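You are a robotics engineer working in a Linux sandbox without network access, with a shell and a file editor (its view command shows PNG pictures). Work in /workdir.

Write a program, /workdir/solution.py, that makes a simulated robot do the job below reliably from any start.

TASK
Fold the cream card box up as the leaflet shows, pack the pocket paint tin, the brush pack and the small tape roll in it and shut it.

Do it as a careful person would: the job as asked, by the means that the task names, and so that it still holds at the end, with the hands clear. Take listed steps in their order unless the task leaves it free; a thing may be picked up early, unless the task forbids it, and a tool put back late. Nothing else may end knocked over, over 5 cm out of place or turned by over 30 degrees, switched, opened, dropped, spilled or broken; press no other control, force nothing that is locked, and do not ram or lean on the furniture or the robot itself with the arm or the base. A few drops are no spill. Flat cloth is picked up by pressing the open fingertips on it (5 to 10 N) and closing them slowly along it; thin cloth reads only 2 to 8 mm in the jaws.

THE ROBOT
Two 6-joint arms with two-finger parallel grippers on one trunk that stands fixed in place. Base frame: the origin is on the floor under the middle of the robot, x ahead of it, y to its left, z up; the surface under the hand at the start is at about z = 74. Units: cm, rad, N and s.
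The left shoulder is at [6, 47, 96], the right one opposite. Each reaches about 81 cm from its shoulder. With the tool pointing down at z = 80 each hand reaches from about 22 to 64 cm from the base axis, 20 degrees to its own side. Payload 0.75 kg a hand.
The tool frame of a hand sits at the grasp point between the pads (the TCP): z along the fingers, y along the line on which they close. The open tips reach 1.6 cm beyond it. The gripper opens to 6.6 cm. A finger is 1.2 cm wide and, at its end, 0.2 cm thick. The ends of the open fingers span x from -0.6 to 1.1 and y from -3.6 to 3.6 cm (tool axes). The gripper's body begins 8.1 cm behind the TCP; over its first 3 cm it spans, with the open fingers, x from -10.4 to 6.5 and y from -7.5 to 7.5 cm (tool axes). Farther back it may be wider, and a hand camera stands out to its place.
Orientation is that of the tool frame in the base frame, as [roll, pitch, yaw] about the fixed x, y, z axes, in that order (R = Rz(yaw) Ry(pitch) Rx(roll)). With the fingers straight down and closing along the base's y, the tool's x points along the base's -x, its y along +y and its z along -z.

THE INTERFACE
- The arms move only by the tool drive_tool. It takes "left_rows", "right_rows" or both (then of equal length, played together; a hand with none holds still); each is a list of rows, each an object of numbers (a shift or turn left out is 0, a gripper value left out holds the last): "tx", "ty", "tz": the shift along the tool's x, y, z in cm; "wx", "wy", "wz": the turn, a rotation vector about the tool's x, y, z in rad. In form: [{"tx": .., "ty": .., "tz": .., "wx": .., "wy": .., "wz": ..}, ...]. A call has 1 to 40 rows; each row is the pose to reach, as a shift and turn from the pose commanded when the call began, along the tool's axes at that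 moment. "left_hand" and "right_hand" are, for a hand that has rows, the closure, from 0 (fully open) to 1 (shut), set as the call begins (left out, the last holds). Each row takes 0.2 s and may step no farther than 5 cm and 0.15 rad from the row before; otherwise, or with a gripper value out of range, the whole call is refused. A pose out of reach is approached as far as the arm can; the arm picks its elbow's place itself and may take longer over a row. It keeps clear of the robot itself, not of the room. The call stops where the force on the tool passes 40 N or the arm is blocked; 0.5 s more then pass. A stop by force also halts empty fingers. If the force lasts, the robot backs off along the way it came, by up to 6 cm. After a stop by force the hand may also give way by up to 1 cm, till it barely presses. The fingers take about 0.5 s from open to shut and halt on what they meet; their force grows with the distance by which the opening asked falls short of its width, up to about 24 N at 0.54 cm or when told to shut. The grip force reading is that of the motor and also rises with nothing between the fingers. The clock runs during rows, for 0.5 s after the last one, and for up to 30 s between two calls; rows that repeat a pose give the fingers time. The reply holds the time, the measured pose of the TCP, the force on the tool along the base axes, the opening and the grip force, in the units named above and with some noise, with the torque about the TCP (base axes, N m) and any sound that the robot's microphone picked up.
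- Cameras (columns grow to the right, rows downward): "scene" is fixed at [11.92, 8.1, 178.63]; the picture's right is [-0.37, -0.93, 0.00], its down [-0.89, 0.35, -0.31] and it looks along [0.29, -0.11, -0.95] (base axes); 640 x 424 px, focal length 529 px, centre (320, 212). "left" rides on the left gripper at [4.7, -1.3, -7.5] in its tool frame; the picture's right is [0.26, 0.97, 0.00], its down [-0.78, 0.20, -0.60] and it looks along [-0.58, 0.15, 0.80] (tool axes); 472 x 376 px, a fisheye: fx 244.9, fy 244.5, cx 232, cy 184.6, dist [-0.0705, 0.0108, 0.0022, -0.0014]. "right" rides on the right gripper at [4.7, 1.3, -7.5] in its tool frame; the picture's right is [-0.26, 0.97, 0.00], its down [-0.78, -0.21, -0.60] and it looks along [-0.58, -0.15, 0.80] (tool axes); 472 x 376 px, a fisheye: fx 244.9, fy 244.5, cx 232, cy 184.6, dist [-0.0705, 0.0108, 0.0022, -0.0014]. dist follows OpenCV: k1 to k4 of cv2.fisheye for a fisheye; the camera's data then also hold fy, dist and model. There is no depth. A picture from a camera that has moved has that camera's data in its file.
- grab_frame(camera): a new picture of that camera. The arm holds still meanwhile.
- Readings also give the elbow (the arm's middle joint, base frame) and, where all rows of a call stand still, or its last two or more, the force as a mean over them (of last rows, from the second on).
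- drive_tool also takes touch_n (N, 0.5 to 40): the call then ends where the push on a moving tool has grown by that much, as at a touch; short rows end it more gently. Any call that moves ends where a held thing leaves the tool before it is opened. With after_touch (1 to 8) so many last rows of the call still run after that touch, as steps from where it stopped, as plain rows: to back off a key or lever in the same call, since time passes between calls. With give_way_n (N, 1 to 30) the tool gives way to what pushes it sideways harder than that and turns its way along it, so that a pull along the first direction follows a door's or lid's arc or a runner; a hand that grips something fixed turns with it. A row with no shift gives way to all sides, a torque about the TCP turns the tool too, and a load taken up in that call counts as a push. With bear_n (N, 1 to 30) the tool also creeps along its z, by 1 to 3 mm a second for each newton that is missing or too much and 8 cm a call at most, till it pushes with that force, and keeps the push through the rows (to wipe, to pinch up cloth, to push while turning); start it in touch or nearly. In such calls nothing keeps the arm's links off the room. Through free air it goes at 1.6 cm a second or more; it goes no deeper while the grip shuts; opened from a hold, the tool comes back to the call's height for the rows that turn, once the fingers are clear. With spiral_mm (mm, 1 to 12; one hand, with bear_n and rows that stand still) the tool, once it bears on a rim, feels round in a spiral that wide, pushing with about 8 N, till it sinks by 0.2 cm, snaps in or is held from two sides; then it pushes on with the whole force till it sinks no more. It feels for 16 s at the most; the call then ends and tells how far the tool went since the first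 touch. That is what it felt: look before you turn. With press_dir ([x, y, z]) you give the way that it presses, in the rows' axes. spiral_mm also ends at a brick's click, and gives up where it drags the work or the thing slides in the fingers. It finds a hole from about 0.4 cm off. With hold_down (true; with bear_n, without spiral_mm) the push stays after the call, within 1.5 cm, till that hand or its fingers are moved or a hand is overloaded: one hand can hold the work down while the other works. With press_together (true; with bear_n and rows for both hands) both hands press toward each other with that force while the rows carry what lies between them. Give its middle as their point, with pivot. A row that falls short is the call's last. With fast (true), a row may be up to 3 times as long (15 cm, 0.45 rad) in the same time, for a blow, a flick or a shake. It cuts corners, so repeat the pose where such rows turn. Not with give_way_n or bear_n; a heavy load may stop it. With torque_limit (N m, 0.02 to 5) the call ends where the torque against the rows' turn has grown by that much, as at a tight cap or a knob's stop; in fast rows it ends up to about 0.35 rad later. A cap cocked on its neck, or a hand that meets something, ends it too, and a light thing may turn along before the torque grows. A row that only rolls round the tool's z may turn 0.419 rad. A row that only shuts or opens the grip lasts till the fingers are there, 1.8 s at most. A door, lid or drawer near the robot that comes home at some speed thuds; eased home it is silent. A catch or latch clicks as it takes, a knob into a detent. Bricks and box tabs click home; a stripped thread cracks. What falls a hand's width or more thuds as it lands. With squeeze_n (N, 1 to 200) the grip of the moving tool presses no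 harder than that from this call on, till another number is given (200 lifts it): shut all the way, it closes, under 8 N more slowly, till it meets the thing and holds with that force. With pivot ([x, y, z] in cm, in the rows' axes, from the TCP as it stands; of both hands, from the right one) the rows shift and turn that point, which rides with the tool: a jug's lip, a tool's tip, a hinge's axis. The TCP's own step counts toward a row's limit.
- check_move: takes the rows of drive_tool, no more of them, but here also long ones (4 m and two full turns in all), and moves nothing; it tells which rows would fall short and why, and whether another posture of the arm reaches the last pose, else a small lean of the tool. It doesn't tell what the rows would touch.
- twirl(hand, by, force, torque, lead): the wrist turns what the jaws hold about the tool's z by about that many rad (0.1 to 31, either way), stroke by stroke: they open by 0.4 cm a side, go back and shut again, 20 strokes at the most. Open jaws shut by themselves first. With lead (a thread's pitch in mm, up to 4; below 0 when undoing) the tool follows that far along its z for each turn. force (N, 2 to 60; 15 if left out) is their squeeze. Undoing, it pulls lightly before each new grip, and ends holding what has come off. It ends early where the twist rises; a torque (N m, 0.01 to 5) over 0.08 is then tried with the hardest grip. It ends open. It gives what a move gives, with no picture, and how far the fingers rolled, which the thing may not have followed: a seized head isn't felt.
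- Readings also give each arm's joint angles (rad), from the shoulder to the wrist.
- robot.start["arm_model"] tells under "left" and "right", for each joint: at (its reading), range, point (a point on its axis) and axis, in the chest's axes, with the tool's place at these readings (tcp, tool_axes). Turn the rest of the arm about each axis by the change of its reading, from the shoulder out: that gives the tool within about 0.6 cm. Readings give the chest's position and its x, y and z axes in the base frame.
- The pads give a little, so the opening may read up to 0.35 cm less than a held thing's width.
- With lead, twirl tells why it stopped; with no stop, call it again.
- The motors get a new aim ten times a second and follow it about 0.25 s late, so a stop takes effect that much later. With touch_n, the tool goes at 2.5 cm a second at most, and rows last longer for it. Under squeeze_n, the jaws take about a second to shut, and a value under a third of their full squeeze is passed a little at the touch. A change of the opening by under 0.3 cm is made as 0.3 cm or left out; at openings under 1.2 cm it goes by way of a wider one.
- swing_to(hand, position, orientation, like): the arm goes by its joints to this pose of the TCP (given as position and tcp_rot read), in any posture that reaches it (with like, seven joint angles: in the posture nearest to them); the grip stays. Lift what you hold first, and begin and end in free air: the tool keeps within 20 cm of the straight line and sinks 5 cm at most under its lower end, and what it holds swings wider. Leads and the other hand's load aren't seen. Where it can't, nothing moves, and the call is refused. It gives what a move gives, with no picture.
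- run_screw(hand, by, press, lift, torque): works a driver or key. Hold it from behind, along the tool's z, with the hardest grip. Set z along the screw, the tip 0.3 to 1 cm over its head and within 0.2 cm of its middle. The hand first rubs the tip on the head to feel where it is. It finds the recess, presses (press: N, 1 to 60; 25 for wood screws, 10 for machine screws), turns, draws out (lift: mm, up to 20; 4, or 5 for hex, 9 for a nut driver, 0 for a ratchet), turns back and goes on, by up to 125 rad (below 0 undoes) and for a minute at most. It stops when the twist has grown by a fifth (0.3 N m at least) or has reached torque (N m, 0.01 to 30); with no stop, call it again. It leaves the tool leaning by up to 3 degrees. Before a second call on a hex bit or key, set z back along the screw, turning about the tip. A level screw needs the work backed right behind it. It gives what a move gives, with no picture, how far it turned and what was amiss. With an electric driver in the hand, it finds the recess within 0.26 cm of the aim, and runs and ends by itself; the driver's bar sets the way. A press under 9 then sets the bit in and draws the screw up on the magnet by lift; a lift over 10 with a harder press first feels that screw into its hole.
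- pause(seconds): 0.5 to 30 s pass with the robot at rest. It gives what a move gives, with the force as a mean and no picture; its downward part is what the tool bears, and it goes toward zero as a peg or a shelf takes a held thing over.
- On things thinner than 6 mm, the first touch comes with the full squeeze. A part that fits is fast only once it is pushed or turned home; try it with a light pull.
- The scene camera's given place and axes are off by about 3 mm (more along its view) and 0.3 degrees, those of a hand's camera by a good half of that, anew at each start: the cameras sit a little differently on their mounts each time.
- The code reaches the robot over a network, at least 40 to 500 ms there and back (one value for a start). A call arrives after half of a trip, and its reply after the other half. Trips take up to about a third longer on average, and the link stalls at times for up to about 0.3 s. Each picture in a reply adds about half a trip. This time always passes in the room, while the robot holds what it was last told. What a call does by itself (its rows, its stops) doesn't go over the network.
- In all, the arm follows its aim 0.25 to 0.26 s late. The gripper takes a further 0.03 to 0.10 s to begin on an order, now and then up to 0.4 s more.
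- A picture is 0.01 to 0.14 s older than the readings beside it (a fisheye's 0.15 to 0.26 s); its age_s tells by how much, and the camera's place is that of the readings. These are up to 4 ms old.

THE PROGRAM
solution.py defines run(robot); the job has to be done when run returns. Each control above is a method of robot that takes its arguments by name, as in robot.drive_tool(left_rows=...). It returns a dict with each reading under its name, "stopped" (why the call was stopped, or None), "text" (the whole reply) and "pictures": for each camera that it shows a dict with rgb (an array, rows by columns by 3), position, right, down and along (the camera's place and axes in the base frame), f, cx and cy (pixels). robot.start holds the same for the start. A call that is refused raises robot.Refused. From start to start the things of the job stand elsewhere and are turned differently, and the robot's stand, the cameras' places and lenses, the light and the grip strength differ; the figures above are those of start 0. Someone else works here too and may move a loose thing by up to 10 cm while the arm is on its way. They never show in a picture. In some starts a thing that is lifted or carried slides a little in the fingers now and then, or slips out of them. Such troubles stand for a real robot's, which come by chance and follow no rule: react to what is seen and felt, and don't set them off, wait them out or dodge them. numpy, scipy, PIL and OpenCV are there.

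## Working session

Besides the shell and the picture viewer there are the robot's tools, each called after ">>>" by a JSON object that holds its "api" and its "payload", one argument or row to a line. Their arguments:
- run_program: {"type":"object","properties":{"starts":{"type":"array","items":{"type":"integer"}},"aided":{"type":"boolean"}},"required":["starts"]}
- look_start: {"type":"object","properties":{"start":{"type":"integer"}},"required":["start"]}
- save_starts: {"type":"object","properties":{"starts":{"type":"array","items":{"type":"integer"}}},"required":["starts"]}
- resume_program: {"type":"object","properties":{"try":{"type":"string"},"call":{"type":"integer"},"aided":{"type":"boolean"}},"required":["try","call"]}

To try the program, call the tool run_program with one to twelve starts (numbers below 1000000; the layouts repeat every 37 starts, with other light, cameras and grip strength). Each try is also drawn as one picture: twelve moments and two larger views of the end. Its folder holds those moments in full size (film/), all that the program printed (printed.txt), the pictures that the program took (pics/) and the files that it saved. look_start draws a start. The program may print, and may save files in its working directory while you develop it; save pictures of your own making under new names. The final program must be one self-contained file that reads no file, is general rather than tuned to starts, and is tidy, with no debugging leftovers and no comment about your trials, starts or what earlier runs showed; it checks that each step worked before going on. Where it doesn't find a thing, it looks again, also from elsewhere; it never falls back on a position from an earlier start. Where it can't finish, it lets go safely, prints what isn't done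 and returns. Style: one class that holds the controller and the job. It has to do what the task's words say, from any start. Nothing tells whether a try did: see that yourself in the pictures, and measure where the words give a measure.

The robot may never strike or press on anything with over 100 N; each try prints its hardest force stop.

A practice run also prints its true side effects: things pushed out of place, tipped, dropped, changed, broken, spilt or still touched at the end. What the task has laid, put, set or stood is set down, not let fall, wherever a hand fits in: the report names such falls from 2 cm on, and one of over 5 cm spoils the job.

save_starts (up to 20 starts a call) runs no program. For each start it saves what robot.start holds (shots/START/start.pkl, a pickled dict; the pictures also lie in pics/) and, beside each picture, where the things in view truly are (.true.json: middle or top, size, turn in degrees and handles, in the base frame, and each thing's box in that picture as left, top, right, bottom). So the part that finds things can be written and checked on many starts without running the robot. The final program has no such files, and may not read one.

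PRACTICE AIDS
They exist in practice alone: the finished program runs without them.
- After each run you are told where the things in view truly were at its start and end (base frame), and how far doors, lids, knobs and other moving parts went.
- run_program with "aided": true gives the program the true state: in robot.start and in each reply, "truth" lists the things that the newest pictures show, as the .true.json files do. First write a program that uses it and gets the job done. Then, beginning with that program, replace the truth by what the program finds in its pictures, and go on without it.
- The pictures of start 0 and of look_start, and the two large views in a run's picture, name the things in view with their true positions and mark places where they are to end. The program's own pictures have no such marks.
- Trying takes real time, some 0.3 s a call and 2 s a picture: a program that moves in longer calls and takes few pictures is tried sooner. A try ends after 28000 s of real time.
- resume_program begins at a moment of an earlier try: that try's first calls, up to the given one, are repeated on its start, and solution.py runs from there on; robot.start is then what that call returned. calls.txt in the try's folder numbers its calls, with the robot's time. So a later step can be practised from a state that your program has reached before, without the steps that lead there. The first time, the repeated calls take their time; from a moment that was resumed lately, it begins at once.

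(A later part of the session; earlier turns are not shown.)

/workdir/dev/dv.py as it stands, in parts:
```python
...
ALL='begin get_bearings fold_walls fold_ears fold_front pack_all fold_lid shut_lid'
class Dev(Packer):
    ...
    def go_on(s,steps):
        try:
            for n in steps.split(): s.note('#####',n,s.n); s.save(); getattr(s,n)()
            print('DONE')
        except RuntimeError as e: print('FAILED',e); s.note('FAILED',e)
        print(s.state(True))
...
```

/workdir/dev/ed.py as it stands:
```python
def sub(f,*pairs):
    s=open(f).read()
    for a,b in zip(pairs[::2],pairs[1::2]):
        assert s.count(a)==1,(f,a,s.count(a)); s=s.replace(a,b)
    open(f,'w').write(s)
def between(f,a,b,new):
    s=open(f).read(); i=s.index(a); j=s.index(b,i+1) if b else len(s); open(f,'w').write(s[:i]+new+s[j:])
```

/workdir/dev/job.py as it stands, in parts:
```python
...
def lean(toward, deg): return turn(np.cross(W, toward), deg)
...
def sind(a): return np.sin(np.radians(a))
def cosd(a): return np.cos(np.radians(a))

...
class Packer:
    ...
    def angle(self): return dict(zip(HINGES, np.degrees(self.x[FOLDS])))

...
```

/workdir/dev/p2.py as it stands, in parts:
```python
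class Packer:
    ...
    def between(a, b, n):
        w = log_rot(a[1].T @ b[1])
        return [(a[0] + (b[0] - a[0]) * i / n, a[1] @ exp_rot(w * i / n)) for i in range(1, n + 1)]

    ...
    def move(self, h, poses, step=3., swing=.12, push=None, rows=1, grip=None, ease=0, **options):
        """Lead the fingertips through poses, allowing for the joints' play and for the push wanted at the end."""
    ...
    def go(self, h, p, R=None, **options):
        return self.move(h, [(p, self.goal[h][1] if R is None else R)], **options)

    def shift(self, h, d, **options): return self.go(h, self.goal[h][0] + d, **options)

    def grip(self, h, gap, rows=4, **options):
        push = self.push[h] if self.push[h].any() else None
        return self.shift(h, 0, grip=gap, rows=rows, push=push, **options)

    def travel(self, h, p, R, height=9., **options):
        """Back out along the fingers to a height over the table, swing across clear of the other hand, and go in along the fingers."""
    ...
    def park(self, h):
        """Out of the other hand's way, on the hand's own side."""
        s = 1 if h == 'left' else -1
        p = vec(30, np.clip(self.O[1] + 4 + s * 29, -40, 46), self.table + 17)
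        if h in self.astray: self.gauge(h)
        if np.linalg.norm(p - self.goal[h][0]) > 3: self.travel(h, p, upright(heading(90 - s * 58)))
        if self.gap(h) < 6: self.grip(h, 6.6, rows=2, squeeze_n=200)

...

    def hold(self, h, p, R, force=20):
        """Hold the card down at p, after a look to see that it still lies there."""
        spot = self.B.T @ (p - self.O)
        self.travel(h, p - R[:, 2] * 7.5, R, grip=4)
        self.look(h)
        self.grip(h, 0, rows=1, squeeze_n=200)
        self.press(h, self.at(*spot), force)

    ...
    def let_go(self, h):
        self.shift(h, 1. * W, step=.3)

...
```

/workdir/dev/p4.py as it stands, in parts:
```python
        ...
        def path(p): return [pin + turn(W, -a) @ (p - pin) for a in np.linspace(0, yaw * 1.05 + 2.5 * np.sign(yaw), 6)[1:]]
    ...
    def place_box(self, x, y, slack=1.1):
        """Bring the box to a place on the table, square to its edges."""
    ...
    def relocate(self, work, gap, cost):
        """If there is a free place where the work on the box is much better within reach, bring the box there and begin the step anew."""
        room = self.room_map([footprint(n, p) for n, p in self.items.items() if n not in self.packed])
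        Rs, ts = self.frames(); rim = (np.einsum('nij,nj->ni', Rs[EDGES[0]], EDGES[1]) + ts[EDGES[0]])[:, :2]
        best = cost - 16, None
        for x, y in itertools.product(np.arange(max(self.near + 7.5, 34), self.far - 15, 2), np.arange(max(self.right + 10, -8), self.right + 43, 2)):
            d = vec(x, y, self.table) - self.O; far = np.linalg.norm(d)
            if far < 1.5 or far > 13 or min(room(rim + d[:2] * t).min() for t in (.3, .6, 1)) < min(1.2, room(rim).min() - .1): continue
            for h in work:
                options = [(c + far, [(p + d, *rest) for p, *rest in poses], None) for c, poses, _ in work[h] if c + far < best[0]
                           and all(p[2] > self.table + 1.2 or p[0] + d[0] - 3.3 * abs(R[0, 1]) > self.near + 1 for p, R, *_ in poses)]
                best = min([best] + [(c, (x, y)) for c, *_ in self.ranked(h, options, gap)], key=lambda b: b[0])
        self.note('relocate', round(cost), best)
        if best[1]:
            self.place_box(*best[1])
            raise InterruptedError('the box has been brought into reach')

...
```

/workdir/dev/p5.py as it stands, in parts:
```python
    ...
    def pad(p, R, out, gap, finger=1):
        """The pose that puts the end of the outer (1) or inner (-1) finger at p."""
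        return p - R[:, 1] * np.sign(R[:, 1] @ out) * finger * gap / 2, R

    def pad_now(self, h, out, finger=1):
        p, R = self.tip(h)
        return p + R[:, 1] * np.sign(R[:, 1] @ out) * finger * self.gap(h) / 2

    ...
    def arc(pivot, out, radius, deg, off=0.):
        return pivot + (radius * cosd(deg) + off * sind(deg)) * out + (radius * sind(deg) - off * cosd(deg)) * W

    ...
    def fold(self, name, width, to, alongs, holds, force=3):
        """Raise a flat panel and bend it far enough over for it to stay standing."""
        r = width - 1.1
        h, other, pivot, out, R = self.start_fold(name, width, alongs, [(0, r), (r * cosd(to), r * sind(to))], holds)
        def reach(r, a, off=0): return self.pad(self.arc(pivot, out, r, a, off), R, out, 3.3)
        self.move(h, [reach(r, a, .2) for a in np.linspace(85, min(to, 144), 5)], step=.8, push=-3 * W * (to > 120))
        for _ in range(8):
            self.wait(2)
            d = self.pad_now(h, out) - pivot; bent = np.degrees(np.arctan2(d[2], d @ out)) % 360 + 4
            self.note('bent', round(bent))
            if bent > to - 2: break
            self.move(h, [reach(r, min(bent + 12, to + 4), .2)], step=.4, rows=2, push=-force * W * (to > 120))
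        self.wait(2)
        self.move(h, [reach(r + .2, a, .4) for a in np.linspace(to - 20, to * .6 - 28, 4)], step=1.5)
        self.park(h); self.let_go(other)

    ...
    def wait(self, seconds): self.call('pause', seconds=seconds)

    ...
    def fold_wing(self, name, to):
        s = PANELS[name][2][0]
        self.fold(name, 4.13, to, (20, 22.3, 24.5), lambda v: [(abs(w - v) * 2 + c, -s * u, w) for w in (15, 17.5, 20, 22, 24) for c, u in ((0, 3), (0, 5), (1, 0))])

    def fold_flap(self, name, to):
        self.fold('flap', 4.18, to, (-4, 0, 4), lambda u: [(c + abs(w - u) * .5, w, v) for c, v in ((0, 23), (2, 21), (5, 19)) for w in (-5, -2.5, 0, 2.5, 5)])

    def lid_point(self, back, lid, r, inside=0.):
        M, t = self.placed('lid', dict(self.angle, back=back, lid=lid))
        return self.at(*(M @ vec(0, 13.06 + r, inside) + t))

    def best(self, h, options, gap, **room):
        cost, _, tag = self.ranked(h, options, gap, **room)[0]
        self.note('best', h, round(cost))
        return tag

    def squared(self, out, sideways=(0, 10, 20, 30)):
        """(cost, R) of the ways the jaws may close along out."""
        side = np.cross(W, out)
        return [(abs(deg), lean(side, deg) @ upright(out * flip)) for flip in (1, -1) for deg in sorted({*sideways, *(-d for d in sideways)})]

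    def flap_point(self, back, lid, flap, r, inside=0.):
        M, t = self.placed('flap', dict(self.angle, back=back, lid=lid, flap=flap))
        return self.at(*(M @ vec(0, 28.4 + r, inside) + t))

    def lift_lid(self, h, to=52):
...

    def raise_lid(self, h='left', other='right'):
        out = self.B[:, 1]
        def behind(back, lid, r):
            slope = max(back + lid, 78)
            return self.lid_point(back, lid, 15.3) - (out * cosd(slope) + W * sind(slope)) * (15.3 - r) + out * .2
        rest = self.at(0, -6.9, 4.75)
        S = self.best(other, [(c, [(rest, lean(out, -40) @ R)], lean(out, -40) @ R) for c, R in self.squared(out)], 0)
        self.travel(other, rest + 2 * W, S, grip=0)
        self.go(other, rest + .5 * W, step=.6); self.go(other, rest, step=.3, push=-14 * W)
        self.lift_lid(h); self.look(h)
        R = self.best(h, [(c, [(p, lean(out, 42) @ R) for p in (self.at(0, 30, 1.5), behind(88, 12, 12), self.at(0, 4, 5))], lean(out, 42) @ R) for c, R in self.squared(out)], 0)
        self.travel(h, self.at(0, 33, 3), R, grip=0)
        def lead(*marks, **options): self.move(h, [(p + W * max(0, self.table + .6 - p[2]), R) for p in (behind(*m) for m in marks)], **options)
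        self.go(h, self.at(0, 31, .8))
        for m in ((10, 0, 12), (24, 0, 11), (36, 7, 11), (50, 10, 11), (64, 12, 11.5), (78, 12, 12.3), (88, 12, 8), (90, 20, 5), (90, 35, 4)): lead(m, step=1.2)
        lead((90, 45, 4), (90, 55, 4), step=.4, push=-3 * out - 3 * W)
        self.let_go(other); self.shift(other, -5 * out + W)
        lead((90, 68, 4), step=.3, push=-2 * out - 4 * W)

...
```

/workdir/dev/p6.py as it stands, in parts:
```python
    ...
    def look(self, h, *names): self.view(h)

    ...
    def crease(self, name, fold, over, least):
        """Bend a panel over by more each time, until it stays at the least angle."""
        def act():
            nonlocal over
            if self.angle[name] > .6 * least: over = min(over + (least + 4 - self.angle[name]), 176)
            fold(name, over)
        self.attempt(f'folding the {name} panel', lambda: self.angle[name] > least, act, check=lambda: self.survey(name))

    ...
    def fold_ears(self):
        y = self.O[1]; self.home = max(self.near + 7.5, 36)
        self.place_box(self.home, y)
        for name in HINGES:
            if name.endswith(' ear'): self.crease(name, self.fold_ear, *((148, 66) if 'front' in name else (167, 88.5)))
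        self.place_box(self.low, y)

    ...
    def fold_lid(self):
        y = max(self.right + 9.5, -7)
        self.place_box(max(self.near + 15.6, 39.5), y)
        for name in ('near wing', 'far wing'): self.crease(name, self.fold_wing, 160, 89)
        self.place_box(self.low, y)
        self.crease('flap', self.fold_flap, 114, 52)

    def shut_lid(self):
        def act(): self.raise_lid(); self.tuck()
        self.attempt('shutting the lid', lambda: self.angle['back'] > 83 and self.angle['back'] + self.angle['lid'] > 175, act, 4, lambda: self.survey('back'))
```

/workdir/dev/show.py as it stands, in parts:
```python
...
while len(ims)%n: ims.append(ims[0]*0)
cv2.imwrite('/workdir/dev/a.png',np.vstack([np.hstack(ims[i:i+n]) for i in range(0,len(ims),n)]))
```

```bash
cd /workdir/dev; cat > /tmp/e.py <<'EOF'
import sys; sys.path.insert(0,'/workdir/dev')
from ed import *
sub('p5.py',
"""        def reach(r, a, off=0): return self.pad(self.arc(pivot, out, r, a, off), R, out, 3.3)
        self.move(h, [reach(r, a, .2) for a in np.linspace(85, min(to, 144), 5)], step=.8, push=-3 * W * (to > 120))
""","""        corner, aim = .55 * abs(R[2, 0]) * W, min(to, 144)
        def reach(r, a, off=0): return self.pad(self.arc(pivot, out, r, a, off) + corner * np.clip((a - 85) / 40, 0, 1), R, out, 3.3)
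        self.move(h, [reach(r, a, .2) for a in np.linspace(85, aim, 5)], step=.8, push=-3 * W * (to > 120))
""",
"d = self.pad_now(h, out) - pivot; bent","d = self.pad_now(h, out) - corner - pivot; bent",
"""            self.move(h, [reach(r, min(bent + 12, to + 4), .2)], step=.4""","""            aim = max(aim, min(bent + 12, to + 4))
            self.move(h, [reach(r, aim, .2)], step=.4""",
"(abs(w - v) * 2 + c, -s * u, w) for w in (15, 17.5, 20, 22, 24)","(abs(w - v) * 4 + c, -s * u, w) for w in (16, 18, 20, 22.3, 24.5)",
"(c + abs(w - u) * .5, w, v) for c, v in ((0, 23), (2, 21), (5, 19)) for w in (-5, -2.5, 0, 2.5, 5)","(c + abs(w - u) * 2, w, v) for c, v in ((0, 23), (2, 21), (5, 19)) for w in (-4, -2, 0, 2, 4)")
between('p5.py',"    def raise_lid(",None,'''    def raise_lid(self, h, other):
        """Stand the back wall up and tip the lid forward; one finger ends on the lid, the other behind the wall."""
        out = self.B[:, 1]
        def behind(back, lid, r):
            slope = max(back + lid, 78)
            p = self.lid_point(back, lid, 15.3) - (out * cosd(slope) + W * sind(slope)) * (15.3 - r) + out * .2
            return p + W * max(0, self.table + .6 - p[2])
        rest = self.at(0, -6.9, 4.75)
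        S = self.best(other, [(c, [(rest, lean(out, -40) @ R)], lean(out, -40) @ R) for c, R in self.squared(out)], 0)
        self.hover(other, rest, S); self.park(h)
        rest = self.at(0, -6.9, 4.75)
        self.go(other, rest + 2 * W); self.go(other, rest + .5 * W, step=.6); self.go(other, rest, step=.3, push=-14 * W)
        if self.angle['back'] < 12: self.lift_lid(h)
        R = self.best(h, [(c, [(p, lean(out, 42) @ R) for p in (self.at(0, 30, 1.5), behind(88, 12, 12), self.at(0, 6, 6.5))], lean(out, 42) @ R) for c, R in self.squared(out, (0,))], 0)
        def lead(gap, *marks, **options):
            for m in marks: self.move(h, [self.pad(behind(*m), R, out, gap, -1)], grip=gap, **options)
        back, lid = self.angle['back'], self.angle['lid']
        if back < 35:
            self.travel(h, self.at(0, 33, 3), R, grip=0); self.go(h, self.at(0, 31, .8))
            lead(0, (10, 0, 12), (24, 0, 11), (36, 7, 11), (50, 10, 11), (64, 12, 11.5), (78, 12, 12.3), (88, 12, 8), step=1.2)
            lead(1.5, (88, 12, 8), rows=2); lead(4, (88, 12, 8), rows=2); lead(6.6, (88, 12, 8), (90, 20, 6.5), (90, 35, 6), step=1.2)
        else:
            self.travel(h, *self.pad(behind(back, lid, 7) + 3 * out, R, out, 6.6, -1), grip=6.6)
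            lead(6.6, (back, lid, 7), (70, lid, 6.5), (86, lid, 6), step=.8)
        lid = np.clip(lid + 8, 52, 66)
        lead(6.6, (90, lid, 4.6 / sind(lid)), step=.4, push=-2 * out - 2 * W)
        self.shift(h, 0, push=-1.5 * W, rows=2)
        self.let_go(other); self.shift(other, -5 * out + W)
        self.x[FOLDS][[HINGES.index('back'), HINGES.index('lid')]] = np.radians([89, lid])

    def tuck(self, h, other):
        """Take the corner between lid and flap in the jaws, bend the flap under, lower it into the box and press the lid home."""
        out = self.B[:, 1]
        def straddle(lid, flap, r, R):
            a, b = self.lid_point(89, lid, 12.6), self.flap_point(89, lid, flap, r)
            d = a - b
            return (a + b) / 2, lean(out, -np.degrees(np.arctan2(d[2], d @ out))) @ R, np.linalg.norm(d)
        R = self.best(h, [(c, [straddle(a, f, 3.3, R) for a, f in ((55, 50), (78, 108))], R) for c, R in self.squared(out, (0,))], 4)
        flap, lid = self.angle['flap'], self.angle['lid']
        p, S, gap = straddle(lid - 6, flap - 16, 3.6, R)
        self.travel(h, p - 4 * S[:, 2], S, grip=6.6, height=16, squeeze_n=200)
        self.look(h, 'back', 'lid', 'flap')
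        flap, lid = self.angle['flap'], np.clip(self.angle['back'] + self.angle['lid'] - 86, 60, 70)
        for mark in ((lid - 8, flap - 14, 3.6), (lid, flap - 14, 3.6), (lid + 2, flap, 3.6), (max(lid + 3, 67), 80, 3.5), (max(lid + 4, 69), 96, 3.3), (max(lid + 5, 71), 110, 3.2),
                     (75, 110, 3.1), (79.5, 108, 2.8)):
            p, S, gap = straddle(*mark, R)
            self.go(h, p, S, grip=gap, rows=5, step=.5)
        top = self.lid_point(89, 80, 12.6)
        for deg, gap in ((30, gap), (15, 4.5), (10, 6.6)): self.move(h, [self.pad(top, lean(out, -deg) @ R, out, gap)], grip=gap, rows=4, step=.4)
        self.x[FOLDS][[HINGES.index(n) for n in ('back', 'lid', 'flap')]] = np.radians([89, 80, 92])
        self.look(h, 'flap')
        if self.angle['flap'] < 78: raise InterruptedError('the flap has not gone in')
        for a in (84, 88, 93): self.move(h, [self.pad(self.lid_point(89, a, 12.6), R, out, 6.6)], rows=4, step=.4, push=-(a - 80) * W)
        self.wait(2)
        self.shift(other, 3 * W + 5 * out)
        self.shift(h, 1.5 * W, step=.3); self.shift(h, 8 * W); self.wait(5)
''')
sub('p2.py','''    def hold(self, h, p, R, force=20):
        """Hold the card down at p, after a look to see that it still lies there."""
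        spot = self.B.T @ (p - self.O)
        self.travel(h, p - R[:, 2] * 7.5, R, grip=4)
        self.look(h)
        self.grip(h, 0, rows=1, squeeze_n=200)
''','''    def hover(self, h, p, R):
        """Come near a point of the box, see that it still lies there, and shut the fingers."""
        self.travel(h, p - R[:, 2] * 7.5, R, grip=4)
        self.look(h)
        self.grip(h, 0, rows=1, squeeze_n=200)

    def hold(self, h, p, R, force=20):
        spot = self.B.T @ (p - self.O)
        self.hover(h, p, R)
''')
sub('p5.py',"self.hover(other, rest, S); self.park(h)","self.park(h); self.hover(other, rest, S)")
sub('p6.py',"y = self.O[1]; self.home = max(self.near + 7.5, 36)","y = self.O[1]",
"""        y = max(self.right + 9.5, -7)
        self.place_box(max(self.near + 15.6, 39.5), y)
        for name in ('near wing', 'far wing'): self.crease(name, self.fold_wing, 160, 89)
        self.place_box(self.low, y)
        self.crease('flap', self.fold_flap, 114, 52)
""","""        y = max(self.right + 5.5, -17)
        for name, x in (('near wing', max(self.near + 15.6, 39.5)), ('far wing', self.home)):
            self.place_box(x, y)
            self.crease(name, self.fold_wing, 160, 87)
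        self.crease('flap', self.fold_flap, 114, 52)
        self.place_box(self.low, max(self.right + 9.5, -7))
""",
"def act(): self.raise_lid(); self.tuck()","def act(): self.raise_lid('left', 'right'); self.tuck('right', 'left')")
sub('p4.py',"np.arange(max(self.right + 10, -8), self.right + 43, 2)","np.arange(max(self.right + 5.5, -17) if self.packed else max(self.right + 10, -8), self.right + 43, 2)")
EOF
python3 /tmp/e.py && ./mk && cat fake.py | head -60; grep -n "def best" -A4 p5.py
```

```text
"""kinematic stand-in for the robot, to catch errors and time the planner"""
from dv import *
from mont import load
from cam import truth
import time
class Fake:
    def __init__(s,st):
        s.start=load(st); s.start['truth']=[t|{'name':t['name']} for t in truth(st).values()]
        s.p={h:(np.array(s.start[h+'_position']),Rotation.from_euler('xyz',s.start[h+'_tcp_rot']).as_matrix()) for h in HANDS}; s.t=0
    def drive_tool(s,**a):
        r={'stopped':None,'text':'t:'}
        for h in HANDS:
            if h+'_rows' in a:
                w=a[h+'_rows'][-1]; p,R=s.p[h]; s.p[h]=p,R=p+R@[w['tx'],w['ty'],w['tz']],R@exp_rot([w['wx'],w['wy'],w['wz']]); s.t+=.5+.2*len(a[h+'_rows'])
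                r[h+'_position']=p; r[h+'_force']=[0,0,0]; r[h+'_tcp_rot']=Rotation.from_matrix(R).as_euler('xyz')
                if h+'_hand' in a: r[h+'_finger_gap']=6.6*(1-a[h+'_hand'])
        return r
    def pause(s,seconds): s.t+=seconds; return {'text':'t:','stopped':None}
224:    def best(self, h, options, gap, **room):
225-        cost, _, tag = self.ranked(h, options, gap, **room)[0]
226-        self.note('best', h, round(cost))
227-        return tag
228-
```

```bash
cd /workdir/dev; sed -i 's/lid = np.clip(lid + 8, 52, 66)/lid = np.clip(lid + 8, 55, 66)/; s|4.6 / sind(lid)|5.1 / sind(lid)|' p5.py; ./mk; cat > ../solution.py <<'EOF'
import sys; sys.path.insert(0,'/workdir/dev')
from dv import *
def run(robot):
    c=Dev(robot); c.digits=0
    c.go_on(ALL)
EOF
```

```text
(no output)
```

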